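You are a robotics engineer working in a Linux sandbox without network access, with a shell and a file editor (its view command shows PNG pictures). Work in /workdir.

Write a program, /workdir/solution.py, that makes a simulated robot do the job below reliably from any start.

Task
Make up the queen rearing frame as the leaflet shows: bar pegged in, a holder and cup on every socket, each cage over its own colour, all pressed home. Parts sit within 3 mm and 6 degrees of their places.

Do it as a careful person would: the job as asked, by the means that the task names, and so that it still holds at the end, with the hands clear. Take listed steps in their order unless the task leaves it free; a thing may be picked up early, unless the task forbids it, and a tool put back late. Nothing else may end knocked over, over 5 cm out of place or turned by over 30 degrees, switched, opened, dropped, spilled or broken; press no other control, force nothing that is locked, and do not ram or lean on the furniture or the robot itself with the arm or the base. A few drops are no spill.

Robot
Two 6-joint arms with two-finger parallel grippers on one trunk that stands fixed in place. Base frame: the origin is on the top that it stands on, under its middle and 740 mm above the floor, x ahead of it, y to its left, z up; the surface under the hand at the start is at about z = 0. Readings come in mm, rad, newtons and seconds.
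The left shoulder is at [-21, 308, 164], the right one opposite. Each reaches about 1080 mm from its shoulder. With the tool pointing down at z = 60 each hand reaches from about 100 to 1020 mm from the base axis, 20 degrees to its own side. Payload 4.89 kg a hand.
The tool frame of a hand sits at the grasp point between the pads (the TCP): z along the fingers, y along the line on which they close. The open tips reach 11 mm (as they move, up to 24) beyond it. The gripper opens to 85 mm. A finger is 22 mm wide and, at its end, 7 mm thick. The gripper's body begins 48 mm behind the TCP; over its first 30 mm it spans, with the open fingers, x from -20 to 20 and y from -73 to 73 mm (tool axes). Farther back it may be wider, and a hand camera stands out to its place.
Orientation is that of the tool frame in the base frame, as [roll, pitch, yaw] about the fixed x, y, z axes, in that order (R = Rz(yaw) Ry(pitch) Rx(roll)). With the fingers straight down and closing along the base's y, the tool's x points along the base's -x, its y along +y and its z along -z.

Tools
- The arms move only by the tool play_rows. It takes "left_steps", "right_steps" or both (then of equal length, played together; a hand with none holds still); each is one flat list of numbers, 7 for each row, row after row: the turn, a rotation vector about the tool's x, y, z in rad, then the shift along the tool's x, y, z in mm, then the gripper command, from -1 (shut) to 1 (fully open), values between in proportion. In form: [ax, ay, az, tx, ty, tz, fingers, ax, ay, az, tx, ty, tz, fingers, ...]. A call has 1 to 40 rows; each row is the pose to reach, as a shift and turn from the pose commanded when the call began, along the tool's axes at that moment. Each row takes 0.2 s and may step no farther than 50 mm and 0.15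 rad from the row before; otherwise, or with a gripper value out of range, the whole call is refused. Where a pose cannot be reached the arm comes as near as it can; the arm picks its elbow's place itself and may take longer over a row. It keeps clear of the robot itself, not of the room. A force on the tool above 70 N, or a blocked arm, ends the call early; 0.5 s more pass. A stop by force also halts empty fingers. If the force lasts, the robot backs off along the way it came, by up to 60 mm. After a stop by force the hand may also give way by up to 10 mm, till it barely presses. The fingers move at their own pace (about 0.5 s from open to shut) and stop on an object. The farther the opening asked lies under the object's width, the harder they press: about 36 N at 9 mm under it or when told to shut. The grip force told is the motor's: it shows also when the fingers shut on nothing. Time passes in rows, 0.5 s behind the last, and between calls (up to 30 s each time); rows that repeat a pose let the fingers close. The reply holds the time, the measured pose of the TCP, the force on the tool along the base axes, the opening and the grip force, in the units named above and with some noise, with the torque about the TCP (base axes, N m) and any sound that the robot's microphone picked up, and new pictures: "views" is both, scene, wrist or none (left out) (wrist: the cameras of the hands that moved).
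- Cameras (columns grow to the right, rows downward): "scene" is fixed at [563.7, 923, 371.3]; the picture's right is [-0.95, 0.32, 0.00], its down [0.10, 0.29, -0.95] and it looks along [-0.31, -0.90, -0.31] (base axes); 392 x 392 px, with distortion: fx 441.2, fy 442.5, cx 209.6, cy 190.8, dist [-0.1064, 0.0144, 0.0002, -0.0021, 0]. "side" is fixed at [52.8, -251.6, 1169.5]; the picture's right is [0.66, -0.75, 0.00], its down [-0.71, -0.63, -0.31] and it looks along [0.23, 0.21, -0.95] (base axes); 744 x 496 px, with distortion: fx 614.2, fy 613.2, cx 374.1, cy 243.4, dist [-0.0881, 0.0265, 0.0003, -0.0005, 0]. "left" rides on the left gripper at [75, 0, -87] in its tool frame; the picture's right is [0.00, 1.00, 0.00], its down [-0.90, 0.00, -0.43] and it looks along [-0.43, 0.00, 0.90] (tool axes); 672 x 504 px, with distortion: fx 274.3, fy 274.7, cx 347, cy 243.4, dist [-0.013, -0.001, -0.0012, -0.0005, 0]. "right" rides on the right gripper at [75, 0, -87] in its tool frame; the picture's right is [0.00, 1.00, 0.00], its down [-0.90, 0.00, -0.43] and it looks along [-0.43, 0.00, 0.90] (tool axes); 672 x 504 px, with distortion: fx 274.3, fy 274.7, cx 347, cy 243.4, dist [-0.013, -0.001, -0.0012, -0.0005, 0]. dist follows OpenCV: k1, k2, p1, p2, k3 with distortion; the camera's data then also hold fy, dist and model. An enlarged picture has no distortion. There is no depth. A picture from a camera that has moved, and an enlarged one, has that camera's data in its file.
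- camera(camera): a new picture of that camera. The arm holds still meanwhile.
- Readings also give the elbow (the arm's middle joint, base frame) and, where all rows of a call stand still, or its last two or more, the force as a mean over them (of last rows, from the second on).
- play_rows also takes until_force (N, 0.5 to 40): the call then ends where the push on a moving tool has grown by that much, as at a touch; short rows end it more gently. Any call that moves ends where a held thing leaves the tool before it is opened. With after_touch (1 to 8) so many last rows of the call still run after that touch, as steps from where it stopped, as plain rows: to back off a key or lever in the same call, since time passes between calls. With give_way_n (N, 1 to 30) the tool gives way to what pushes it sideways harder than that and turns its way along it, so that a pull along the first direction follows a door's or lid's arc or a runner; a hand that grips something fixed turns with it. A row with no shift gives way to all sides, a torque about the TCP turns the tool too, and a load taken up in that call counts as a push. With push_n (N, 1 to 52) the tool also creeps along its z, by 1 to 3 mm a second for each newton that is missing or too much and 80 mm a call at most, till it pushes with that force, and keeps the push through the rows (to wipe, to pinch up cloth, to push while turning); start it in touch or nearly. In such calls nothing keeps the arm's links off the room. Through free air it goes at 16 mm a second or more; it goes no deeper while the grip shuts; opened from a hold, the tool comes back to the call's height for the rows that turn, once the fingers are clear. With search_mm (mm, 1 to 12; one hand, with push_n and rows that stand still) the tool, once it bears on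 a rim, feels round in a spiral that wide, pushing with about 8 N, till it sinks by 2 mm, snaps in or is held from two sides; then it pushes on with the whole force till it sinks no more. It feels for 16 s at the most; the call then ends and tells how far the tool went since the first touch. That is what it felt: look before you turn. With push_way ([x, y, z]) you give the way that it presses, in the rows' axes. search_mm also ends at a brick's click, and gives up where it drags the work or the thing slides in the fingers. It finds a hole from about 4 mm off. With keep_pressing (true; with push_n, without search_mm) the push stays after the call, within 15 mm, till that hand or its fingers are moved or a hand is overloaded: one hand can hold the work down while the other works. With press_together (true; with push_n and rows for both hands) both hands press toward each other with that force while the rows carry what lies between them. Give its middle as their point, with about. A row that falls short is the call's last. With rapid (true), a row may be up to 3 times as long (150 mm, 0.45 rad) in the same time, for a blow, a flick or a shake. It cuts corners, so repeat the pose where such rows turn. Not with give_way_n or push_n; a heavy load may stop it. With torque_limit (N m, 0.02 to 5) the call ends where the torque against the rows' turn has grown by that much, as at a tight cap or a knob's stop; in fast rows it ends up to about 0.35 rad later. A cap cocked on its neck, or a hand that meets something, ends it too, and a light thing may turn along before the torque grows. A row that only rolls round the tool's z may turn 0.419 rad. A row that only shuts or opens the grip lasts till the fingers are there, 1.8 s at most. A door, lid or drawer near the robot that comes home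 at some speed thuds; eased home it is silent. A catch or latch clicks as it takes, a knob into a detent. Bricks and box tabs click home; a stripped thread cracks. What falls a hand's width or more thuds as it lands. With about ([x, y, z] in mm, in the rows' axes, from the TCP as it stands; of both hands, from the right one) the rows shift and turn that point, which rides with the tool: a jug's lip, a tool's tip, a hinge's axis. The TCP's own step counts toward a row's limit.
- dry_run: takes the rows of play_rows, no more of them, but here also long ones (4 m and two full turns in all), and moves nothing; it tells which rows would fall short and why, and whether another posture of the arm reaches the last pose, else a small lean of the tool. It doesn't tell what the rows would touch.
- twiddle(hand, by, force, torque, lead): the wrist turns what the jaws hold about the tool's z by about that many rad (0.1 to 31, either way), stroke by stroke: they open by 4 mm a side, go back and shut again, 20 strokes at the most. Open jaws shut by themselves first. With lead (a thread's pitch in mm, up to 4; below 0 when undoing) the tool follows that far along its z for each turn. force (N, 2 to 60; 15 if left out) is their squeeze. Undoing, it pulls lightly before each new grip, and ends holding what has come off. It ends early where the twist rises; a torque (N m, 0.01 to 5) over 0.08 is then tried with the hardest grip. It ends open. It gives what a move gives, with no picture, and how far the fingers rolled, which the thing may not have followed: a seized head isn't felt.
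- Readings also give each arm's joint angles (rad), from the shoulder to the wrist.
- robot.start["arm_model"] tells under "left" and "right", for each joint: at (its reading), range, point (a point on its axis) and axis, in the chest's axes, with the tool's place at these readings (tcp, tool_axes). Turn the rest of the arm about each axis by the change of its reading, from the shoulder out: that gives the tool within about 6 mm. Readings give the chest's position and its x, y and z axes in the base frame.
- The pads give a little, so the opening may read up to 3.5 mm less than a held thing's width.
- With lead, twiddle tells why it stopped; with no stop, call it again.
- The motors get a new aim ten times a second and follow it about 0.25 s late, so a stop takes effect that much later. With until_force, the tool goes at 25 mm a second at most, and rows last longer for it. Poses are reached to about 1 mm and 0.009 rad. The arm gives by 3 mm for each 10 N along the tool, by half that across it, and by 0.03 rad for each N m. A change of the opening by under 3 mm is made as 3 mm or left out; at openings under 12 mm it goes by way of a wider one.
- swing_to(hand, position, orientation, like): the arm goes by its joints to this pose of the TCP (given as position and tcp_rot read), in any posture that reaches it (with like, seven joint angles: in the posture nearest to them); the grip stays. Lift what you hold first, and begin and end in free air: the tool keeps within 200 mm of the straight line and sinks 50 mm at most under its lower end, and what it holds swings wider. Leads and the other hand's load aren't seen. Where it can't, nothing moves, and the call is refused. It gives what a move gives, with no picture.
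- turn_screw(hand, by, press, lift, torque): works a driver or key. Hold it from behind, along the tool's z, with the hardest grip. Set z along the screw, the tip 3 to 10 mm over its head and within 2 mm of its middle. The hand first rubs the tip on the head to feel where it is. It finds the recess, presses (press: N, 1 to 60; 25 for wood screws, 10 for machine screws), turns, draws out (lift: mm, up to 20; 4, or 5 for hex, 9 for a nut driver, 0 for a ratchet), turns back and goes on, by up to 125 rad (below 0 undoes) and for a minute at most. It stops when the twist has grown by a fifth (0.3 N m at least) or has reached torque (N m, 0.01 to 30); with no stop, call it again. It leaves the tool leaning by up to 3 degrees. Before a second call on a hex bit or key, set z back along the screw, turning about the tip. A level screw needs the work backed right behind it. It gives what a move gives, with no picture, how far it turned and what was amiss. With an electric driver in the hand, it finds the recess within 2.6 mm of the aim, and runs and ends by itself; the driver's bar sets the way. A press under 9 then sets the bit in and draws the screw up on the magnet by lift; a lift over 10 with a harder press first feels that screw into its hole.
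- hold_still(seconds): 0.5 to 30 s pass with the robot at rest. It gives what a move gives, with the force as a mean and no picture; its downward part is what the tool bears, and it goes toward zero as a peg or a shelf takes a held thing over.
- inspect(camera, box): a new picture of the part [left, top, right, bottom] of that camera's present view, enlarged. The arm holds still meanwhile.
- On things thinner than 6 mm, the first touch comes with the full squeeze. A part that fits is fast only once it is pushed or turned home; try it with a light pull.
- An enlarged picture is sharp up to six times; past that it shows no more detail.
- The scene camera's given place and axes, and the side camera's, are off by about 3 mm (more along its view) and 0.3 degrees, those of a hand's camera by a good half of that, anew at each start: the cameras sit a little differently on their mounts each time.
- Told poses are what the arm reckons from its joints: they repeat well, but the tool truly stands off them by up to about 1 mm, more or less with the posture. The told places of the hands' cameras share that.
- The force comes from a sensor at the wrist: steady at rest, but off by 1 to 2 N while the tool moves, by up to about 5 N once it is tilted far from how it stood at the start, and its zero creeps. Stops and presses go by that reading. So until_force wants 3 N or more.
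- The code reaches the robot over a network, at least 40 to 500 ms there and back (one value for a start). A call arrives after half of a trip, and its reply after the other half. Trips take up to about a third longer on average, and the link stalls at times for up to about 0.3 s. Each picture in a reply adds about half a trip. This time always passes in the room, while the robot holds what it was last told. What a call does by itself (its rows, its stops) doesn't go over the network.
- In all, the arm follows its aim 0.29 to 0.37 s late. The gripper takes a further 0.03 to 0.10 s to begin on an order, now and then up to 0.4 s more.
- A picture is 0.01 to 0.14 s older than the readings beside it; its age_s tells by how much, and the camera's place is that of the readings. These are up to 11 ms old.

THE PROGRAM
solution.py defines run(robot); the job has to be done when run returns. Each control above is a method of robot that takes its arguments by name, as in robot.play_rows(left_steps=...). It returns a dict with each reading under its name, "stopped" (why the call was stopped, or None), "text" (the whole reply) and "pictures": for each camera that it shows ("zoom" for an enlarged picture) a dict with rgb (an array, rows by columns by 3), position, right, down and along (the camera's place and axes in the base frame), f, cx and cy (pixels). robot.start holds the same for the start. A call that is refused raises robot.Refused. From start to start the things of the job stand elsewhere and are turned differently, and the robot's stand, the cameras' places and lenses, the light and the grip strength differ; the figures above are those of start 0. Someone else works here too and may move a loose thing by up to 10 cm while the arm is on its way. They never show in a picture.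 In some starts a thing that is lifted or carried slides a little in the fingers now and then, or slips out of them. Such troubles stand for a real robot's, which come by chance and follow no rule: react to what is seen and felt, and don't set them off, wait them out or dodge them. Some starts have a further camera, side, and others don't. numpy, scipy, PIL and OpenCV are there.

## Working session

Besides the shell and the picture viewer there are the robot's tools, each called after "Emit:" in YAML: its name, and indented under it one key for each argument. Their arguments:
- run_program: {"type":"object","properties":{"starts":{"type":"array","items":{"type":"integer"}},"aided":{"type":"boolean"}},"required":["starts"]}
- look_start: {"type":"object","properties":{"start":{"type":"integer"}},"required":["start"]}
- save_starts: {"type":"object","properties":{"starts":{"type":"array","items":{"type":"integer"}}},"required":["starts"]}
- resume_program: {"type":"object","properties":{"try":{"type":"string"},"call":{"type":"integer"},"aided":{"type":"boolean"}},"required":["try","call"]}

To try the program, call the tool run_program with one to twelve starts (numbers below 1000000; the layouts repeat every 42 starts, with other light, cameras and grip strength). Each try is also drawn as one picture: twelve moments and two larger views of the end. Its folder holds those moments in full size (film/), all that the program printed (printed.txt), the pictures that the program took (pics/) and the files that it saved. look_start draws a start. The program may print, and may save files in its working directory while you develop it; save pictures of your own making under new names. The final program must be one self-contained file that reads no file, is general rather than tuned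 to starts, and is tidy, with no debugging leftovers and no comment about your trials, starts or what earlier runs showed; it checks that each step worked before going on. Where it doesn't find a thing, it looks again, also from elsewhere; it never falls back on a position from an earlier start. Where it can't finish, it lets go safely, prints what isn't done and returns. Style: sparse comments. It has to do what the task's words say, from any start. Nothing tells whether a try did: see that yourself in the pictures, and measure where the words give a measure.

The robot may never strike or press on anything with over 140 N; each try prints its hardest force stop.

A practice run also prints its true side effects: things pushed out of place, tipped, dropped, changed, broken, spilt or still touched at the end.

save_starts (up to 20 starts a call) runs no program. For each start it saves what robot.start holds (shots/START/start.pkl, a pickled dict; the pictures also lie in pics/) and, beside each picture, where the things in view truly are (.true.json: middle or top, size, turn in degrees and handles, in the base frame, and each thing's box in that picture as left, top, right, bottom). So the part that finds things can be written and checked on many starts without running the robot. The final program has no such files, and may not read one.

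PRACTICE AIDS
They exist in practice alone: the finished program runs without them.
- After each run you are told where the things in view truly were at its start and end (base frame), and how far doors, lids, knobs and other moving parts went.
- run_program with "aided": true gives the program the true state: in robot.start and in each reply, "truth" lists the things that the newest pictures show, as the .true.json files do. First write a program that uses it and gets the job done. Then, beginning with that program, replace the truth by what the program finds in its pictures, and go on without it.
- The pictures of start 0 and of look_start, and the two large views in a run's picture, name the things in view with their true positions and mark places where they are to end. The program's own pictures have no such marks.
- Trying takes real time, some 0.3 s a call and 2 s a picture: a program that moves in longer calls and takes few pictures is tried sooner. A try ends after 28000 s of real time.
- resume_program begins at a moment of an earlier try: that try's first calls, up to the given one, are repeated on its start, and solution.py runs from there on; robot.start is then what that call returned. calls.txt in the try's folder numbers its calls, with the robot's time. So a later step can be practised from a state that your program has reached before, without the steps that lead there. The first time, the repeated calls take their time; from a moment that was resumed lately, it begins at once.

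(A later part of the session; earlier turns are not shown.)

```bash
cd /workdir && cat src/70_job.py
```

```text
SQUEEZE = {"bar": 12, "peg": 12, "holder": 12, "cup": 4, "cage": 4}
LIMIT_IN_FINGERS = {"bar": 6, "holder": 24, "cup": 7, "cage": 7}
TRIES = 9


class Job:
    """Fills the seats in the leaflet's order, and looks again whenever a step goes wrong."""

    def __init__(self, robot):
        self.scene = Scene()
        self.hands = left, right = [Hand(robot, name, self.scene) for name in ("left", "right")]
        left.other, right.other = right, left
        self.sight = Sight(self.scene, self.hands)

    def work(self):
        self.survey()
        for _ in range(3):
            while seat := self.next_seat():
                seat.tries += 1
                log("SEAT", seat.name, seat.tries)
                try:
                    self.serve(seat)
                except Setback as trouble:
                    print(f"{seat.name}: {trouble}; looking again")
                    log("SETBACK", trouble)
                    self.recover(trouble)
            if self.inspect():
                return

    def next_seat(self):
        for seat in self.scene.seats:
            if not seat.part and seat.tries < TRIES and (seat.needs is None or seat.needs.part):
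                return seat
        return None

    def survey(self):
        for left in range(3, -1, -1):
            try:
                return self.sight.survey()
            except Setback as trouble:
                log("SURVEY SETBACK", trouble)
                if not left:
                    raise

    def serve(self, seat):
        """Puts a part in the seat, or else moves one to where it can be taken for that."""
        wanted = lambda: [part for part in self.scene.loose() if (part.kind, part.colour) == (seat.kind, seat.colour)]
        if seat.doubtful and self.adopt(seat):
            return
        if not wanted():
            seat.tries += 1
            self.survey()
        parts = sorted(wanted(), key=lambda part: norm(part.middle - self.scene.frame[:3, 3]))
        if not parts:
            raise Setback("no such part is to be seen")
        part, hand, grasp, resting = self.choose(parts, seat)
        if hand is None:
            for hand in self.hands:
                hand.barred.clear()
            raise PartLost(parts[seat.tries % len(parts)], "lies where the fingers cannot take it")
        self.pick(hand, grasp, part, max(0.55 - 0.04 * seat.tries, SURE))
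        if resting is None:
            self.fit(hand, seat)
        else:
            log("   staging to", resting[:3, 3], resting[:3, 2])
            self.set_down(hand, resting)

    def adopt(self, seat):
        """After a mishap at a seat, finds out whether the part has got into it all the same, and if so presses it home."""
        part = Part(seat.kind, self.scene.frame @ seat.T, seat.colour)
        if seat.kind != "peg" and self.standing(seat) is None:
            seat.doubtful = False
            self.sight.rescan(part.middle)
            return False
        self.scene.parts.append(part)
        self.scene.fill(seat, part)
        self.settle(min(self.hands, key=lambda hand: hand.parked), seat, False)
        return True

    def choose(self, parts, seat):
        """The part, hand and grasp to go on with, and where to lay the part down if it cannot go straight to the seat."""
        least, best = np.inf, (None,) * 4
        for part in parts:
            if least > 6:
                cost, hand, grasp = Planner(self.scene, part).direct(self.hands, seat)
                log("    direct", cost)
                if cost + 4 * part.troubles < least:
                    least, best = cost + 4 * part.troubles, (part, hand, grasp, None)
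        for part in parts:
            if least > 13:
                cost, *plan = Planner(self.scene, part).staging(self.hands, seat)
                log("    staging", cost)
                if cost + 2 < least:
                    least, best = cost + 2, (part, *plan)
        return best

    def pick(self, hand, grasp, part, least_share):
        log("   pick", part, part.middle, part.T[:3, 2], hand.name, "tool", grasp.T[:3, 2], "hold", grasp.hold[:3, 2], grasp.hold[:3, 3], "open", grasp.opening - grasp.width, "short", grasp.short)
        part.troubles += 1
        on_part = inverse(part.T) @ grasp.T
        hand.other.park()
        hand.travel(shifted(grasp.T, 60 * grasp.up), grasp.opening)
        for height, play in (14, 8), (0, 3):
            moved = self.sight.follow(hand, part, least_share - 0.08 * (height == 0))
            grasp.T = part.T @ on_part
            if moved > play or Planner(self.scene, part, 0.7).finger_cost(grasp.T, grasp.width, grasp.opening)[0] == np.inf:
                raise Setback(f"the {part} lies a little differently")
            hand.approach(shifted(grasp.T, height * grasp.up), 8 if height else 2)
        miss = carry(inverse(hand.T), grasp.T[:3, 3]) * (1, 0, 1)
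        hand.rest(max(grasp.width - SQUEEZE[part.kind], 0))
        hand.rest()
        log("    grip", miss, hand.width, hand.force)
        if abs(hand.width - grasp.width + 0.3) > 2:
            hand.rest(grasp.opening)
            raise PartLost(part)
        hand.held, hand.hold, hand.grasp = part, shifted(grasp.hold, miss), grasp
        if hand.line(shifted(hand.T, 70 * grasp.up), 20):
            raise Setback(f"the {part} does not come up")

    def let_go(self, hand, up):
        part, hand.held = hand.held, None
        part.T = hand.T @ hand.hold
        hand.rest(hand.grasp.width + 2 * LEEWAY)
        hand.line(shifted(hand.T, 55 * up), 12)
        return part

    def set_down(self, hand, T, up=None):
        """Lays the held part down with the tool at T, and finds how it has come to lie."""
        up = upward(T) if up is None else up
        hand.travel(shifted(T, 50 * up))
        hand.line(shifted(T, 10 * up), 8, until_force=5)
        zero = hand.rest()
        hand.push(-up, (hand.T - T)[:3, 3] @ up + 1.5, 2.0, zero, 2.0)
        part = self.let_go(hand, up)
        self.scene.forget(part)
        self.sight.rescan(part.middle)

    def fit(self, hand, seat):
        """Brings the held part to its seat, puts it in and presses it home."""
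        target = self.aim(hand, seat)
        hand.snapped, seat.doubtful = False, True
        {"bar": self.lower_bar, "peg": self.slide_peg}.get(seat.kind, self.plug_in)(hand, seat, target)
        self.scene.fill(seat, self.let_go(hand, upward(hand.T)))
        self.settle(hand, seat, hand.snapped)

    def settle(self, hand, seat, snapped):
        """Gets a part that stands in its seat fully home; if that fails, the seat counts as open again."""
        try:
            self.drive_peg(seat) if seat.kind == "peg" else self.press(hand, seat, snapped)
        except Setback as trouble:
            seat.doubtful = not isinstance(trouble, PartLost)
            self.scene.forget(seat.part)
            raise

    def aim(self, hand, seat):
        """Hovers high over the seat and checks the hold. Gives the pose on the frame that the part is to take."""
        scene, part = self.scene, hand.held
        for _ in range(3):
            _, T = Planner(scene, part, 0.7).seating(hand, hand.hold, hand.grasp, seat)
            if T is None:
                break
            target, frame = inverse(scene.frame) @ T @ hand.hold, scene.frame
            aside = -50 * np.sign(frame[0, 1]) * frame[:3, 1] * (seat.kind == "bar")
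            hand.travel(shifted(self.tool_for(hand, frame, target, seat, seat.depth + 5), 45 * Z + aside))
            view = hand.view(carry(hand.T @ hand.hold, (0, 0, LENGTH.get(part.kind, 0) / 2)), LENGTH.get(part.kind, 300) + 35)
            slid = self.sight.in_hand(hand, view)
            self.sight.frame_past(hand, view, ["frame", "bar"], 3.0, True)
            if slid < 1.5 and apart(frame, scene.frame)[0] < 4:
                return target
        raise Setback(f"the {part} sits badly in the fingers")

    def tool_for(self, hand, frame, target, seat, short):
        return frame @ shifted(target, (short - hand.grasp.short) * seat.out) @ inverse(hand.hold)

    def sight_in(self, hand, seat, check_hold=True):
        """Looks at the held part and its seat together. Gives the frame's pose as this hand sees it."""
        span = {"bar": 330, "peg": 120, "cage": 130}.get(seat.kind, 90)
        view = hand.view(carry(hand.T @ hand.hold, (0, 0, LENGTH.get(seat.kind, 0) / 4)), span)
        if check_hold:
            self.sight.in_hand(hand, view)
        if seat.kind == "bar":
            return self.scene.frame
        kinds = ["frame", "bar"] if seat.kind == "peg" else ["bar", "holder", "cup"]
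        return self.sight.frame_past(hand, view, kinds, 1.0, seat.kind == "peg")

    def lower_bar(self, hand, seat, target):
        """The bar is as long as its gap, so one end goes in first and is set against its wall before the other follows."""
        def path(frame, x, z, tilt):
            end = carry(target, (132, 0, 0))
            return frame @ shifted(turned(target, tilt * Y, end), vec(x, 0, z - SLOT_FLOOR)) @ inverse(hand.hold)

        hand.line(path(self.scene.frame, -2.5, POST_TOP + 30, 0.05), 15)
        hand.approach(path(self.scene.frame, -2.5, POST_TOP + 5, 0.05), 8)
        frame = self.sight_in(hand, seat)
        hand.approach(path(frame, -2.5, POST_TOP + 3, 0.05))
        zero = hand.rest()
        try:
            for x, tilt in ((-2.5, 0.05), (1.5, 0.05), (1.5, 0), (0.9, 0)):
                if hand.line(path(frame, x, 72, tilt), 1.5, until_force=9):
                    raise Setback("the bar catches on a post")
                log("      bar", hand.rest() - zero, hand.T[:3, 3] - path(frame, x, 72, tilt)[:3, 3])
            home = path(frame, 0.9, SLOT_FLOOR, 0)
            place, _ = hand.push(-Z, hand.T[2, 3] - home[2, 3] + 1, LIMIT_IN_FINGERS["bar"], zero, 4.0)
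            if place[2] - home[2, 3] > 5:
                raise Setback("the bar sticks in the slots")
        except Setback:
            hand.line(shifted(hand.T, 45 * Z), 8)
            raise

    def slide_peg(self, hand, seat, target):
        """The frame slides at a light push, so the peg goes in by short steps and its way is judged from pictures."""
        frame, outside = self.scene.frame, seat.depth + 4
        out = lambda: frame[:3, :3] @ seat.out
        place = lambda short: self.tool_for(hand, frame, target, seat, short)
        left = lambda: (hand.T - place(0))[:3, 3] @ out()
        hand.approach(place(outside), 8)
        for lift in (0, -1.5, 1.5, -3, 3):
            frame = self.sight_in(hand, seat)
            hand.approach(shifted(place(outside), lift * Z), 3)
            zero = hand.rest()
            try:
                for _ in range(4):
                    hand.push(-out(), left() + 1.2, 2.2, zero, 3.5)
                    frame = self.sight_in(hand, seat, False)
                    log("    peg short", left(), lift)
                    if not 1.0 < left() < seat.depth - 8:
                        break
                    hand.approach(shifted(place(left()), (hand.T - place(0))[2, 3] * Z), 3)
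            except Setback as trouble:
                print(f"{seat.name}: {trouble}")
            if left() < 5:
                return
            hand.line(shifted(hand.T, (outside - left()) * out()), 4, until_force=15)
        raise Setback("the peg does not go through its holes")

    def drive_peg(self, seat):
        """Works on a peg in its holes till it is seen to be home with its head square."""
        stops = 0
        for limit in (2.2, 2.2, 2.8, 4, 4, None):
            off = self.standing(seat)
            if seat.is_home(off, 1 + 0.6 * min(stops, 2)) or stops and off is None:
                return
            if limit:
                stops += self.pinch_peg(seat, 8 if off is None else off[2, 3], limit)
        raise Setback("the peg is not home")

    def pinch_peg(self, seat, short, limit):
        """Takes a peg by its head, which turns it square, and pushes it. Tells whether it has come to a stop."""
        part, out = seat.part, seat.part.T[:3, 2]
        part.T = shifted(self.scene.frame @ seat.T, short * out)
        _, hand, grasp = Planner(self.scene, part).direct(self.hands, seat)
        if hand is None:
            raise Setback("there is no room to take the peg")
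        hand.other.park()
        hand.travel(shifted(grasp.T, 45 * grasp.up), grasp.opening)
        hand.approach(grasp.T, 8)
        zero = hand.rest()
        hand.rest(grasp.width - SQUEEZE["peg"])
        hand.rest()
        gripped = hand.width > grasp.width - 2.5
        felt = gripped and hand.push(-out, short + 1.5, limit, zero, 2.0)[1] > 2
        log("   PINCH", hand.name, round(short, 1), grasp.T[:3, 2], grasp.hold[:3, 3], grasp.opening, hand.width, felt)
        hand.rest(grasp.opening)
        hand.line(shifted(hand.T, 45 * grasp.up), 8)
        if not gripped:
            raise PartLost(part, "is not in its place")
        return felt

    def plug_in(self, hand, seat, target):
        """Sets a holder, cup or cage on its mate, and tries a little to the sides if it stands on the rim."""
        frame, short = self.scene.frame, hand.grasp.short
        hand.approach(self.tool_for(hand, frame, target, seat, seat.depth + 5), 8)
        for ahead, aside in (0, 0), (1.6, 0), (-1.6, 0), (0, 1.6), (0, -1.6):
            frame = self.sight_in(hand, seat)
            sideways = hand.T[:3, 1] * (1, 1, 0)
            home = shifted(self.tool_for(hand, frame, target, seat, 0), aside * sideways + ahead * np.cross(sideways, Z))
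            hand.approach(shifted(home, (seat.depth + 2.5) * Z))
            zero = hand.rest()
            if seat.depth > 10 and not hand.line(shifted(home, 6 * Z), 2.5, until_force=5):
                hand.rest()
            place, load = hand.push(-Z, hand.T[2, 3] - home[2, 3] - short + 0.5, LIMIT_IN_FINGERS[seat.kind], zero)
            log("    plug", place - home[:3, 3], load)
            if hand.snapped or place[2] - home[2, 3] < 4.5:
                return
            hand.line(shifted(home, (seat.depth + 5) * Z), 5)
        raise Setback(f"the {hand.held} does not go in")

    def poise(self, hand, seat, point):
        """Brings shut fingertips over a point of the frame, this hand's if it can. Gives the hand and its pose at the point."""
        for hand in hand, hand.other:
            T = Planner(self.scene, seat.part).pressing(hand, point)
            if T is not None:
                hand.other.park()
                hand.travel(shifted(T, 40 * Z), 0)
                return hand, T
        raise Setback("there is no room to press")

    def press(self, hand, seat, snapped):
        """Presses a part home with the shut fingertips, which also tells its height."""
        scene, part = self.scene, seat.part
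        top = carry(seat.T, (0, 0, LENGTH.get(part.kind, SOCKET_TOP)))
        hand, T = self.poise(hand, seat, carry(scene.frame, top))
        view = hand.view(part.middle, 330 if part.kind == "bar" else LENGTH[part.kind] + 90)
        frame = self.sight.fit_frame([view], ["frame"] if part.kind == "bar" else ["bar"], 2.1 if part.kind == "bar" else 1.0)
        if self.sight.stands(seat, [view], frame) is None:
            if self.standing(seat) is None:
                raise PartLost(part, "is not in its place")
            hand, T = self.poise(hand, seat, carry(scene.frame, top))
        T = pose(carry(frame, top) + tip_reach(0) * Z, T[:3, :3])
        hand.approach(shifted(T, 9 * Z), 8)
        zero = hand.rest()
        for limit in (12,) if part.kind == "bar" else (48, 58):
            hand.snapped = snapped
            place, load = hand.push(-Z, hand.T[2, 3] - T[2, 3] + 3, limit, zero, 4.0)
            height, snapped = place[2] - T[2, 3], hand.snapped
            log("    PRESS", part.kind, round(height, 1), round(load, 1), "snap" * snapped)
            if snapped or load < 5 or part.kind == "cup" and height < 1.5:
                break
        hand.line(shifted(T, 40 * Z), 12)
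        if load < 5 or height > 2.2:
            raise Setback(f"the {part} is not home")

    def standing(self, seat):
        """Looks at a seat, from two sides if need be. Gives the pose of a part in it, reckoned from home, or None."""
        across, middle = bearing(self.scene.frame[:3, 1]), carry(self.scene.frame @ seat.T, (0, 0, LENGTH.get(seat.kind, 22) / 2))
        looks = ([(0, None), (0.8, across)], [(0.4, across + 1)]) if seat.kind == "peg" else ([(0.8, across)], [(0.5, across + np.pi)])
        for ways in looks:
            views = [view for slant, azimuth in ways if (view := self.sight.look(middle, slant, LENGTH.get(seat.kind, 220) + 80, azimuth))]
            if views:
                frame = self.sight.fit_frame(views, ["frame"] if seat.kind in ("bar", "peg") else ["frame", "bar"], 2.1)
                off = self.sight.stands(seat, views, frame)
                if off is not None:
                    return off
        return None

    def inspect(self):
        """Goes over the finished frame and presses home what is not. Tells whether all was in place."""
        good = True
        for seat in reversed(self.scene.seats):
            try:
                if seat.part and seat.kind in ("peg", "cage") and not seat.is_home(self.standing(seat)):
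                    good = False
                    self.settle(min(self.hands, key=lambda hand: hand.parked), seat, False)
            except Setback as trouble:
                good = False
                print(f"{seat.name}: {trouble}; looking again")
                log("SETBACK", trouble)
                self.recover(trouble)
        return good

    def recover(self, trouble):
        """Gets the hands clear and empty, and brings the scene up to date."""
        for _ in range(3):
            try:
                for hand in self.hands:
                    self.clear(hand)
                if isinstance(trouble, PartLost):
                    self.scene.forget(trouble.part)
                    self.sight.rescan(trouble.part.middle)
                elif isinstance(trouble, FrameLost):
                    self.survey()
                return
            except Setback as more:
                log("RECOVERY SETBACK", more)
                trouble = more if isinstance(more, FrameLost) else trouble

    def clear(self, hand):
        part, where = hand.held, hand.T[:3, 3]
        if part and hand.width < hand.grasp.width - 2.5:
            hand.held = None
            self.scene.forget(part)
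        if hand.travel_room(hand.q, self.scene.obstacles(without=[hand.held]), hand.other.q) < 15 and hand.T[2, 3] < 200:
            if hand.line(shifted(hand.T, 55 * Z), 10, until_force=5 if hand.held else 15) and hand.held:
                self.scene.forget(self.let_go(hand, Z))
        if hand.held:
            self.set_down(hand, hand.grasp.T, hand.grasp.up)
        elif part:
            self.sight.rescan(where)

    def leave(self):
        """Lays down what is still held, parks the arms and tells what is not done."""
        for step in (self.clear, Hand.park, Hand.park):
            for hand in self.hands:
                try:
                    step(hand)
                except Setback as trouble:
                    print(trouble)
        missing = [seat.name for seat in self.scene.seats if not seat.part]
        print("Not done: " + ", ".join(missing) if missing else "The frame is made up.")


def run(robot):
    job = Job(robot)
    try:
        job.work()
    except Setback as trouble:
        print(f"Giving up: {trouble}")
    job.leave()
```

```bash
cd /workdir && cat src/45_scene.py src/50_hand.py
```

```text
LENGTH = {"peg": 59.0, "holder": 21.0, "cup": 17.0, "cage": 68.0}
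RADIUS = {"peg": 7.0, "holder": 8.0, "cup": 6.0, "cage": 11.8}
# What a patch of each colour may be, and the least area that it has then.
TINTS = {"blue": (["cage"], 350), "green": (["cage"], 350), "red": (["cage"], 350), "yellow": (["cage"], 350),
         "orange": (["cup", "peg"], 35), "white": (["holder", "cage"], 70)}
# Each part on a socket: the height of its lower end over the bar's underside, and how far it goes in.
STACK = ("holder", 15.2, 6.8), ("cup", 29.2, 7.0), ("cage", 15.0, 31.3)
FLIP = pose(axes=turn(np.pi * Z))
SURE, CERTAIN = 0.3, 0.43  # the share of a thing's edges that must be found, when it is sought and when it is checked
ARM_FOOT = (78, 0, 29), (102, 29, 190)  # its flange, and the zone that the robot keeps its hands out of
TRUNK = [drum(np.eye(4), 55, 0, 90), block(np.eye(4), (-130, -45, 30), (93, 45, 107)),
         block(pose((0, 0, 60), turn(-0.25 * Y)), (-50, -45, 0), (50, 45, 900))]


class Seat:
    """A part's place on the frame. The part comes in from the way out, and meets its mate at depth from home."""

    def __init__(self, kind, name, T, out, depth, colour=None, needs=None):
        self.kind, self.name, self.T, self.out, self.depth = kind, name, T, out, depth
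        self.colour, self.needs, self.part, self.tries, self.doubtful = colour, needs, None, 0, False

    def is_home(self, off, leniency=1.0):
        """Whether a part with this pose, reckoned from its home, is near enough to it."""
        play = 1.2 if self.kind == "peg" else 2.0
        return off is not None and off[2, 3] < play * leniency and abs(bearing(off[:3, 0])) < 0.04 * leniency


def make_seats():
    """All places, in the leaflet's order."""
    bar = Seat("bar", "the bar", pose((0, 0, SLOT_FLOOR)), Z, POST_TOP - SLOT_FLOOR)
    pegs = [Seat("peg", f"the peg at the {name} end", pose((x, 41 - FRAME_HALF, HOLE_Z), axes_along(-Y, X)), -Y, 41, needs=bar)
            for name, x in (("white", -HOLE_X), ("blue", HOLE_X))]
    seats, under = [bar] + pegs, [bar] * len(SOCKETS)
    for kind, z, depth in STACK:
        under = [Seat(kind, f"the {kind} on {colour}", pose((x, 0, SLOT_FLOOR + z)), Z, depth, colour if kind == "cage" else None, below)
                 for colour, x, below in zip(COLOURS, SOCKETS, under)]
        seats += under
    return seats


class Part:
    """A loose or a fitted part. seat is None until it has been put in its place."""

    def __init__(self, kind, T, colour=None):
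        self.kind, self.T, self.colour, self.shape = kind, T, colour, SHAPES[kind]
        self.seat, self.troubles = None, 0

    def __str__(self):
        return f"{self.colour} cage" if self.colour else self.kind

    @property
    def middle(self):
        return carry(self.T, (0, 0, LENGTH.get(self.kind, 22) / 2))

    def solids(self):
        return solids_of(self.shape, self.T)

    def balls(self):
        if self.kind == "bar":
            return rod((-122, 0, 9), (122, 0, 9), 14, 15)
        return rod((0, 0, RADIUS[self.kind] / 2), (0, 0, LENGTH[self.kind] - RADIUS[self.kind] / 2), RADIUS[self.kind], 6)


class Patch:
    """A patch of colour on the table that has not been made out yet."""

    def __init__(self, tint, points):
        self.tint, self.points, self.middle = tint, points, points.mean(0)

    def is_like(self, other):
        return self.tint == other.tint and norm(self.middle - other.middle) < 8

    def solids(self):
        cells = np.unique(np.rint(self.points[:, :2] / 10), axis=0) * 10
        return [drum(np.eye(4), 8, 0, 26 if self.tint in ("orange", "white") else 33, at) for at in cells]


def solids_of(shape, T):
    return [block(T, *box) for box in shape.boxes] + [drum(T, *barrel) for barrel in shape.barrels]


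def ball_hull(ball):
    return ball[:3] + ball[3] * 1.1 * np.array([unit(vec(*p)) for p in itertools.product((-1, 0, 1), repeat=3) if any(p)])


def fit_bar(guess, views):
    level = pose(guess[:3, 3] * (1, 1, 0), turn(bearing(guess[:3, 0]) * Z))
    starts = [guess] + [level @ pose((x, 0, z)) for x in (-4, 0, 4) for z in (0, MAT_TOP)]
    return best_of(fit_edges(BAR, T, views, slack_of(8 * np.eye(3), 0.1 * np.eye(3)), 4.0) for T in starts)


class Scene:
    """What is known to stand where."""

    def __init__(self):
        self.bench = self.easel = self.frame = None
        self.mats, self.parts, self.patches, self.feet, self.seats = {}, [], [], [], make_seats()

    def move_frame(self, T):
        self.frame = T
        for seat in self.seats:
            if seat.part:
                seat.part.T = T @ seat.T

    def assembly(self, *kinds, without=None):
        """The frame with what stands on it as one shape, which has the edges of these kinds only."""
        shape = Shape(1.0)
        shape.mount(FRAME, (0, 0, 0), "frame" in kinds)
        for seat in self.seats:
            if seat.part and seat.kind != "peg" and seat is not without:
                shape.mount(seat.part.shape, seat.T[:3, 3], seat.kind in kinds)
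        return shape

    def fill(self, seat, part):
        seat.part, part.seat, part.T = part, seat, self.frame @ seat.T

    def forget(self, part):
        self.parts = [other for other in self.parts if other is not part]
        if part.seat:
            part.seat.part = part.seat = None

    def loose(self):
        return [part for part in self.parts if part.seat is None]

    def obstacles(self, without=()):
        solids = TRUNK + [block(np.eye(4), (-2000, -2000, -200), (2000, 2000, -GRAZE))]
        solids += [drum(np.eye(4), *size, foot) for foot in self.feet for size in ARM_FOOT]
        if self.bench is None:
            return Obstacles(solids + [block(np.eye(4), (0, -800, 0), (900, 800, 90)), block(np.eye(4), (540, -400, 0), (900, 400, 240))])
        solids += [solid for thing in [*self.mats.items(), *self.fixed()] for solid in solids_of(*thing)]
        solids += [block(self.easel, (5, -212, 0), (170, 212, 4)), block(self.easel, (140, -212, 0), (170, 212, 240))]
        solids += [solid for seat in self.seats if seat.doubtful and not seat.part for solid in solids_of(SHAPES[seat.kind], self.frame @ seat.T)]
        return Obstacles(solids + [s for thing in self.parts + self.patches if thing not in without for s in thing.solids()])

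    def level(self, point):
        """The height of the table or the mat at a point."""
        return MAT_TOP * any((np.abs(carry(inverse(T), point)[:2]) < MAT_HALF).all() for T in self.mats.values())

    def fixed(self):
        return [(BOARD, self.easel @ LEAFLET)] + ([] if self.frame is None else [(FRAME, self.frame)])

    def ground(self, view):
        """The pixels that show the table and what is on it, and not the robot, the leaflet or the room."""
        hulls = [h for blind in view.blinds for h in hulls_of(*blind)]
        hulls += [ball_hull(b) for b in view.robot if norm(b[:3] - view.eye) > b[3] + 25]
        if self.bench is None:
            return ~outline(view, hulls, 4)
        top = [(x, y, 0) for x, y in itertools.product(*zip(*TABLE))]
        wedge = [(x, y, z) for x, z in ((-3, 0), (152, 270), (175, 0)) for y in (-213, 213)]
        return outline(view, [carry(self.bench, top)]) & ~outline(view, hulls + [carry(self.easel, wedge)], 3)

    def layers(self, chart, view, z, known=()):
        """The colour layers of a picture, and the mask of its pixels that show neither the robot nor known things."""
        ground = self.ground(view)
        seen = chart.warp(view, ground.astype("f4"), z) > 0.98
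        if seen.sum() < 100:
            return None, ground
        on_mat = chart.footprint([hull for mat in self.mats.items() for hull in hulls_of(*mat)])
        level = np.where(on_mat, np.float32(0.74), np.float32(1))
        layers = tints(chart.warp(view, view.rgb, z), seen, level, chart.cell)
        return layers, ground & ~outline(view, [hull for thing in known for hull in hulls_of(*thing)], 3)

    def find_bench(self, views):
        """Finds the leaflet and the mats, and from them the table."""
        chart, layers = Chart((-100, -800), (850, 800), 4.0), []
        for view in views:
            shade = np.log(view.rgb.mean(2, dtype="f4") + 8)
            contrast = shade - cv2.GaussianBlur(shade, (0, 0), 20 * view.f / view.eye[2])
            layers.append(chart.warp(view, contrast.clip(-0.15, 0.15), MAT_TOP))
        layer = blended(layers, [chart.weight(view, self.ground(view), MAT_TOP) for view in views])
        rim = [mark for sign, side, step in itertools.product((1, -1), (1, -1), range(-120, 121, 20)) for mark in (
            (0, sign, side * (MAT_HALF[0] + 7 * sign), step), (0, sign, step, side * (MAT_HALF[1] + 7 * sign)))]
        marks = [(0, -sign, EASEL_PLACE - 8 * sign, y) for y in range(-200, 201, 20) for sign in (1, -1)]
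        marks += [(0, sign, x, y + place) for _, sign, x, y in rim for place in MAT_PLACES]
        bench = chart.match([layer], marks, np.arange(-0.3, 0.31, 0.02))[0]
        board, slack = bench @ pose(EASEL_PLACE * X) @ LEAFLET, slack_of([10 * X, 10 * Y], [0.02 * Z])
        for way in (X, Y, Y):
            board, share = best_of(fit_edges(BOARD, shifted(board, by * way), views, slack, 4.0) for by in range(-35, 36, 7))
        self.easel = board @ inverse(LEAFLET)
        benches = [self.easel @ pose(-EASEL_PLACE * X)]
        for mat, place in zip(MATS, MAT_PLACES):
            usual = benches[0] @ pose(place * Y)
            near = np.hypot(*chart.offsets(usual[:3, 3])) < 290
            guesses = [usual] + chart.match([layer * near], rim, np.arange(-0.5, 0.51, 0.02), 4)
            share = min(share, self.fit_mat(mat, guesses, views))
            benches.append(shifted(self.mats.get(mat, usual), -place * Y))
        if share > SURE:
            self.bench = pose(np.median([T[:3, 3] for T in benches], 0), turn(np.median([bearing(T[:3, 0]) for T in benches]) * Z))

    def fit_mat(self, mat, guesses, views):
        views, slack = [view for view in views if view.shows(guesses[0][None, :3, 3], 20)[0]], slack_of([10 * X, 10 * Y], [0.03 * Z])
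        T, share = best_of(fit_edges(mat, guess, views, slack, 6.0) for guess in guesses)
        for size in (6, 3):
            moves = [pose(size * way) for way in (X, -X, Y, -Y)] + [pose(axes=turn(size / 200 * way)) for way in (Z, -Z)]
            T, share = best_of([(T, share)] + [fit_edges(mat, T @ move, views, slack, size / 2) for move in moves])
        log("   mat", T[:3, 3], round(bearing(T[:3, 0]) * 57.3, 2), share)
        if share > SURE:
            self.mats[mat] = T
        return share


class Overview:
    """The table seen from above, pieced together from several pictures."""

    CELL = 1.5

    def __init__(self, scene, views):
        self.scene, self.views, self.z = scene, views, 14.0
        self.corners = carry(scene.bench, [(*corner, 0) for corner in TABLE])[:, :2]

    def mosaic(self, cell, known=()):
        chart, sums, total = Chart(*self.corners, cell), {}, 1e-3
        for view in self.views:
            layers, mask = self.scene.layers(chart, view, self.z, known)
            if layers:
                weight = chart.weight(view, mask, self.z)
                sums, total = {name: sums.get(name, 0) + layer * weight for name, layer in layers.items()}, total + weight
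        return chart, {name: layer / total for name, layer in sums.items()}

    def coarse(self):
        return self.mosaic(2.5)

    def showing(self, T, count=6):
        """The pictures that show this place best."""
        views = [view for view in self.views if view.shows(T[None, :3, 3], 20).all()]
        return sorted(views, key=lambda view: norm(view.eye - T[:3, 3]) ** 3 / view.f)[:count]

    def find_frame(self):
        chart, layers = self.coarse
        marks = [("bright", -3.0, x, y) for x in (-115, -95, 95, 115) for y in (-52, -38, 38, 52)]
        for x in range(-130, 131, 20):
            marks += [("cream", 1.0, x, -13), ("cream", 1.0, x, 13), ("cream", -0.7, x, -36), ("cream", -0.7, x, 36)]
        guess = chart.match(layers, marks, np.arange(0, np.pi, 0.04))[0]
        views, slack = self.showing(guess), slack_of([10 * X, 10 * Y], [0.05 * Z])
        starts = [guess @ pose(by) for by in (0 * X, 6 * X, -6 * X, 5 * Y, -5 * Y)]
        T, share = best_of(fit_edges(FRAME, T, views, slack, 5.0) for T in starts)
        before = self.scene.frame
        return T @ FLIP if before is not None and T[:3, 0] @ before[:3, 0] < 0 else T, share

    def find_bar(self):
        chart, layers = self.coarse
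        marks = [("cream", 1.0, x, 0) for x in (-125, -114, -66, -22, 22, 66, 118)] + [("orange", 0.5, x, 0) for x in SOCKETS]
        marks += [(colour, 2.0, x + step, 0) for colour, x in zip(COLOURS[:4], SOCKETS) for step in (-14, 14)]
        marks += [("cream", -1.0, x, y) for x in (-66, -22, 22, 66) for y in (-17, 17)]
        marks += [(colour, -2.0, x, 0) for colour, x in zip(COLOURS[:4], SOCKETS)]
        guess = chart.match(layers, marks, np.arange(0, 2 * np.pi, 0.04))[0]
        return fit_bar(guess, self.showing(guess))

    def patches(self):
        """The patches of colour that no known thing accounts for."""
        known = [(part.shape, part.T) for part in self.scene.parts] + [(FRAME, self.scene.frame)]
        chart, layers = self.mosaic(self.CELL, known)
        found, taken = [], np.zeros(chart.shape, bool)
        for tint, (_, least) in TINTS.items():
            labels, _ = ndimage.label(ndimage.binary_closing((layers[tint] > 0.4) & ~taken, iterations=2))
            for i, box in enumerate(ndimage.find_objects(labels)):
                cells = np.argwhere(labels[box] == i + 1) + (box[0].start, box[1].start)
                if len(cells) * chart.cell ** 2 > least:
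                    found.append(Patch(tint, np.array([chart.place(cell, self.z) for cell in cells])))
                    taken |= ndimage.binary_dilation(labels == i + 1)
        return found
STIFFNESS = 2.4  # N for each mm that the arm is aimed into something


class Setback(Exception):
    """A step did not work; the job looks again and goes on from what it finds."""


class FrameLost(Setback):
    pass


class PartLost(Setback):
    def __init__(self, part, why="is not where it was"):
        super().__init__(f"the {part} {why}")
        self.part = part


class Hand:
    """One arm: its readings, its moves and its camera."""

    def __init__(self, robot, name, scene):
        self.robot, self.name, self.scene, self.other = robot, name, scene, None
        self.limb = Limb(robot.start["arm_model"][name], vec(*robot.start["chest position"]))
        self.side = self.limb.mirror[1, 1]
        self.read(robot.start)
        self.opening = round(self.width)
        self.lens = robot.camera(camera=name)["pictures"][name]
        self.camera = inverse(self.T) @ View(self.lens).told
        self.mount = np.eye(4)
        self.held = self.hold = self.grasp = None
        self.snapped, self.barred = False, []
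        self.foot = carry(self.limb.mirror, self.limb.shoulder)[:2]
        scene.feet.append(self.foot)
        self.home = self.limb.joints(pose((340, 640 * self.side, 330), DOWN))

    def call(self, control, **arguments):
        try:
            reply = getattr(self.robot, control)(**arguments)
        except self.robot.Refused as refusal:
            raise Setback(f"refused: {refusal}") from None
        self.snapped |= "snap" in str(reply.get("heard"))
        return reply

    def read(self, reply):
        get = lambda key: reply[f"{self.name}_{key}"]
        self.T = pose(get("position"), Rotation.from_euler("xyz", get("tcp_rot")).as_matrix())
        self.q = np.array(get("joint angles"))[JOINTS]
        self.width = get("width")
        self.force = vec(*reply.get(f"{self.name}_mean force", get("force")))

    def play(self, poses, opening=None, **options):
        """Goes through the poses. Tells why the robot stopped early, if it did."""
        self.opening = self.opening if opening is None else opening
        while poses:
            n = next((i for i, T in enumerate(poses) if i == 40 or apart(self.T, T)[1] > 2.9), len(poses))
            back, fingers = inverse(self.T), np.clip(self.opening / 42.5 - 1, -1, 1)
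            steps = [float(v) for T in poses[:n] for v in (*rotvec(back @ T), *(back @ T)[:3, 3], fingers)]
            reply = self.call("play_rows", **{f"{self.name}_steps": steps}, **options)
            self.read(reply)
            self.other.read(reply)
            if self.held and self.width < self.grasp.width - 2.5:
                raise Setback(f"the {self.held} is not in the fingers")
            if reply["stopped"]:
                log("      stopped:", reply["stopped"][:70], self.T[:3, 3], self.force)
                return reply["stopped"]
            if n < len(poses) and apart(self.T, poses[n - 1])[0] > 4:
                return "it fell short"
            poses = poses[n:]
        return None

    def steps(self, goal, pace=40.0, start=None):
        start = self.T if start is None else start
        way, angle = apart(start, goal)
        n = int(max(way / pace, angle / min(0.12, pace / 150))) + 1
        return [blend(start, goal, (i + 1) / n) for i in range(n)]

    def line(self, goal, pace=40.0, **options):
        return self.play(self.steps(goal, pace) + [goal], **options)

    def approach(self, goal, pace=5.0):
        """Goes straight to a pose close to other things, and stops at a touch."""
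        touched = self.line(goal, pace, until_force=7)
        for _ in range(2):
            way, angle = apart(self.T, goal)
            if way < (2 if touched else 5) and (way > 0.35 or angle > 0.004):
                self.line(goal, 5)
        if apart(self.T, goal)[0] > 2:
            log("      short", goal[:3, 3], self.T[:3, 3], self.q, self.force)
            self.bar(goal)
            raise Setback(f"the {self.name} hand {'met something' if touched else 'fell short'}")

    def rest(self, opening=None):
        self.play([self.T] * 3, opening)
        return self.force

    def nudge(self, by):
        return self.play([shifted(self.T, by * share) for share in (0.5, 1, 1, 1)])

    def push(self, way, reach, limit, zero, step=3.0):
        """Pushes on till the tool has gone reach, bears limit N or has felt a snap, yielding sideways; then eases off.

        zero is the force in free air. Gives where the tool stood under the load, and that load.
        """
        start, stopped = self.T[:3, 3], False
        for _ in range(30):
            force, place = self.force - zero, self.T[:3, 3]
            left, load = reach - (place - start) @ way, -force @ way
            log("      push", round(left, 1), force, self.width, "SNAP" * self.snapped)
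            if stopped or left < 0.3 or load > limit or self.snapped and load > 8:
                break
            on = min(step, max(1.0, (limit - load) / STIFFNESS + 0.5 + (load < 1) * step), left + 0.3 + 0.3 * max(load, 0))
            stopped = self.nudge(on * way + 0.15 * (force + load * way))
        if norm(force) > 2:
            self.nudge(0.85 * force / STIFFNESS if load > 5 else 0.2 * force)
        return place, load

    def posture(self, T):
        """The joint angles for a tool pose, or None if it is out of reach or like one that the arm has failed to reach."""
        q = self.limb.joints(T)
        return None if q is None or any(np.abs(q - bad).max() < 0.15 for bad in self.barred) else q

    def bar(self, T):
        self.barred += [q for q in [self.limb.joints(T)] if q is not None]

    def arm_room(self, q, T, obstacles, other=None):
        """The room left round the arm and the body of the hand."""
        upper, fore, wrist = self.limb.balls(q)
        hand = placed(T, BODY_BALLS)
        outer = np.vstack([wrist + (0, 0, 0, 9), hand, placed(T, FINGER_ZONE)])
        theirs = self.other.bulk(tuple(self.other.home if other is None else other))
        return min(obstacles.room(hand), obstacles.room(np.vstack([fore, wrist])) - 15, gap(outer, upper) - 16,
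                   gap(hand, fore) - 15, gap(np.vstack([upper, fore, outer]), theirs) - 15)

    @functools.lru_cache(8)
    def bulk(self, q):
        T = self.limb.tool(q)
        return np.vstack(self.limb.balls(q) + [placed(T, BODY_BALLS), placed(T, grid((0,), (-45, 45), (-40, 0), 35))])

    def travel_room(self, q, obstacles, other=None):
        T = self.limb.tool(q)
        tips = placed(T, finger_balls(round(self.opening))[::3])
        if self.held:
            tips = np.vstack([tips, placed(T @ self.hold, self.held.balls())])
        return min(self.arm_room(q, T, obstacles, other) + 8, obstacles.room(tips), tips[:, 2].min() - 25)

    def postures(self, a, b):
        return np.linspace(a, b, 2 + int(np.abs(b - a).max() / 0.03))

    def route(self, goal, extra, clearance):
        """Postures that lead to the posture goal, clear of everything, by way of some usual and some extra stops."""
        obstacles, ends = self.scene.obstacles(without=[self.held]), [self.q, goal]
        stops = [shifted(self.limb.tool(q), rise * Z) for q in ends for rise in (50, 120, 220)]
        stops += [pose((x, y * self.side, 330), turn(yaw * Z) @ DOWN)
                  for x, y in ((450, 0), (450, 300), (400, 550)) for yaw in (-2.2, 0, 2.2)]
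        nodes = ends + [q for q in map(self.posture, stops) if q is not None]
        scatter = np.random.default_rng(0).normal(0, 0.3, (extra, 6))
        nodes += [q for q in scatter + np.resize(ends, (extra, 6))
                  if self.limb.joints(self.limb.tool(q)) is not None and self.travel_room(q, obstacles, self.other.q) > clearance]
        spare = [self.travel_room(q, obstacles, self.other.q) for q in ends]

        def free(a, b):
            for q in self.postures(a, b)[2::3]:
                need = min([clearance] + [s - 2 + 1.4 * clearance * np.abs(q - e).max() for s, e in zip(spare, ends)])
                if self.travel_room(q, obstacles, self.other.q) < need:
                    return False
            return True

        cost = lambda a, b: 0.1 + norm((a - b) * (2, 2, 1.5, 1, 1, 0.7))
        queue, reached = [(0.0, 0.0, [0])], set()
        while queue:
            _, gone, path = heapq.heappop(queue)
            here = nodes[path[-1]]
            if path[-1] in reached or len(path) > 1 and not free(nodes[path[-2]], here):
                continue
            if path[-1] == 1:
                return [nodes[i] for i in path]
            reached.add(path[-1])
            for i, q in enumerate(nodes):
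                if i not in reached:
                    heapq.heappush(queue, (gone + cost(here, q) + cost(q, goal), gone + cost(here, q), path + [i]))
        return None

    def set_fingers(self, opening):
        """Opens or shuts the empty fingers, higher up if they have no room for that here."""
        if opening == self.opening:
            return
        sweep = np.vstack([finger_balls(round(width)) for width in np.linspace(self.opening, opening, 6)])
        for _ in range(3):
            if self.scene.obstacles().room(placed(self.T, sweep)) < 9:
                log("      rise")
                self.line(shifted(self.T, 20 * upward(self.T)), 10)
        self.rest(opening)

    def travel(self, goal, opening=None):
        """Takes the tool to a pose in free air, by a planned way."""
        if opening is not None:
            self.set_fingers(opening)
        q = self.limb.joints(goal)
        route = q is not None and (self.route(q, 0, 18) or self.route(q, 60, 14) or self.route(q, 120, 8))
        if not route:
            self.bar(goal)
            raise Setback(f"no free way for the {self.name} arm")
        fine = [self.limb.tool(p) for a, b in zip(route, route[1:]) for p in self.postures(a, b)]
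        poses = [self.T]
        for T, after in zip(fine, fine[1:]):
            way, angle = apart(poses[-1], after)
            if way > 45 or angle > 0.135:
                poses.append(T)
        stopped = self.play(poses[1:] + self.steps(goal, start=poses[-1]) + [goal])
        way, angle = apart(self.T, goal)
        if stopped or way > 5 or angle > 0.03:
            log("      short", goal[:3, 3], q, self.T[:3, 3], self.q, len(route))
            if not stopped:
                self.bar(goal)
            raise Setback(f"the {self.name} arm did not arrive: {stopped or 'it fell short'}")

    @property
    def parked(self):
        return np.abs(self.q - self.home).max() < 0.05

    def park(self):
        if not self.parked:
            self.travel(self.limb.tool(self.home))

    def view(self, point=None, span=0.0, box=None):
        """A picture that shows span mm round the point, or the given part of the camera's field, or all of it."""
        height, width = self.lens["rgb"].shape[:2]
        if point is not None:
            local = carry(inverse(self.T @ self.camera), point)
            half = np.clip(span / 2 * self.lens["f"] / local[2], width / 12, width / 2) * vec(1, height / width)
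            middle = vec(self.lens["cx"], self.lens["cy"]) + self.lens["f"] * local[:2] / local[2]
            middle = np.clip(middle, half, (width, height) - half)
            box = np.r_[middle - half, middle + half].clip(0, (width, height) * 2)
        if box is None:
            picture = self.call("camera", camera=self.name)["pictures"][self.name]
        else:
            picture = self.call("inspect", camera=self.name, box=[float(v) for v in box])["pictures"]["zoom"]
        robot = self.limb.balls(self.q)[:2] + [self.other.bulk(tuple(self.other.q)), rod((0, 0, 20), (-100, 0, 500), 48)]
        robot = np.vstack(robot + [rod((*foot, 0), (*foot, 140), 66) for foot in self.scene.feet])
        return View(picture, self.T, self.mount, [(hand_shape(self.width), self.T)], robot)

    def viewpoint(self, point, slant, azimuth=None, distance=185.0):
        """A tool pose from which the camera has a clear sight of the point, near to the wished slant and azimuth."""
        obstacles, options = self.scene.obstacles(without=[self.held]), []
        for a, less, lean, more in itertools.product(np.arange(-np.pi, np.pi, np.pi / 8), (0, 0.25, 0.5), (-0.2, -0.6, 0.15), (0, 45, 110)):
            off = abs(slant - less)
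            R = turn(a * Z) @ turn(-(off + lean) * Y) @ DOWN
            eye = point - (distance + more) * (np.sin(off) * heading(a) - np.cos(off) * Z)
            T = pose(eye - R @ self.camera[:3, 3], R)
            q = self.posture(T)
            if q is not None:
                wish = 0 if azimuth is None else 6 * abs(wrap(a - azimuth))
                options.append((norm((q - self.q) * (1, 1, 1, 1, 1, 0.6)) + wish + 10 * less + 2 * abs(lean + 0.2) + more / 25, T, q, eye))
        round_it = point + 12 * np.array([X, -X, Y, -Y, Z])
        hidden = lambda shape, P, eye: shape.hides(carry(inverse(P), round_it), carry(inverse(P), eye)).any()
        screens = [(shape, P) for shape, P in self.scene.fixed() if not hidden(shape, P, point + 200 * Z)]
        for _, T, q, eye in sorted(options, key=lambda option: option[0]):
            if not any(hidden(shape, P, eye) for shape, P in screens) and self.travel_room(q, obstacles) > 20:
                return T
        return None
```

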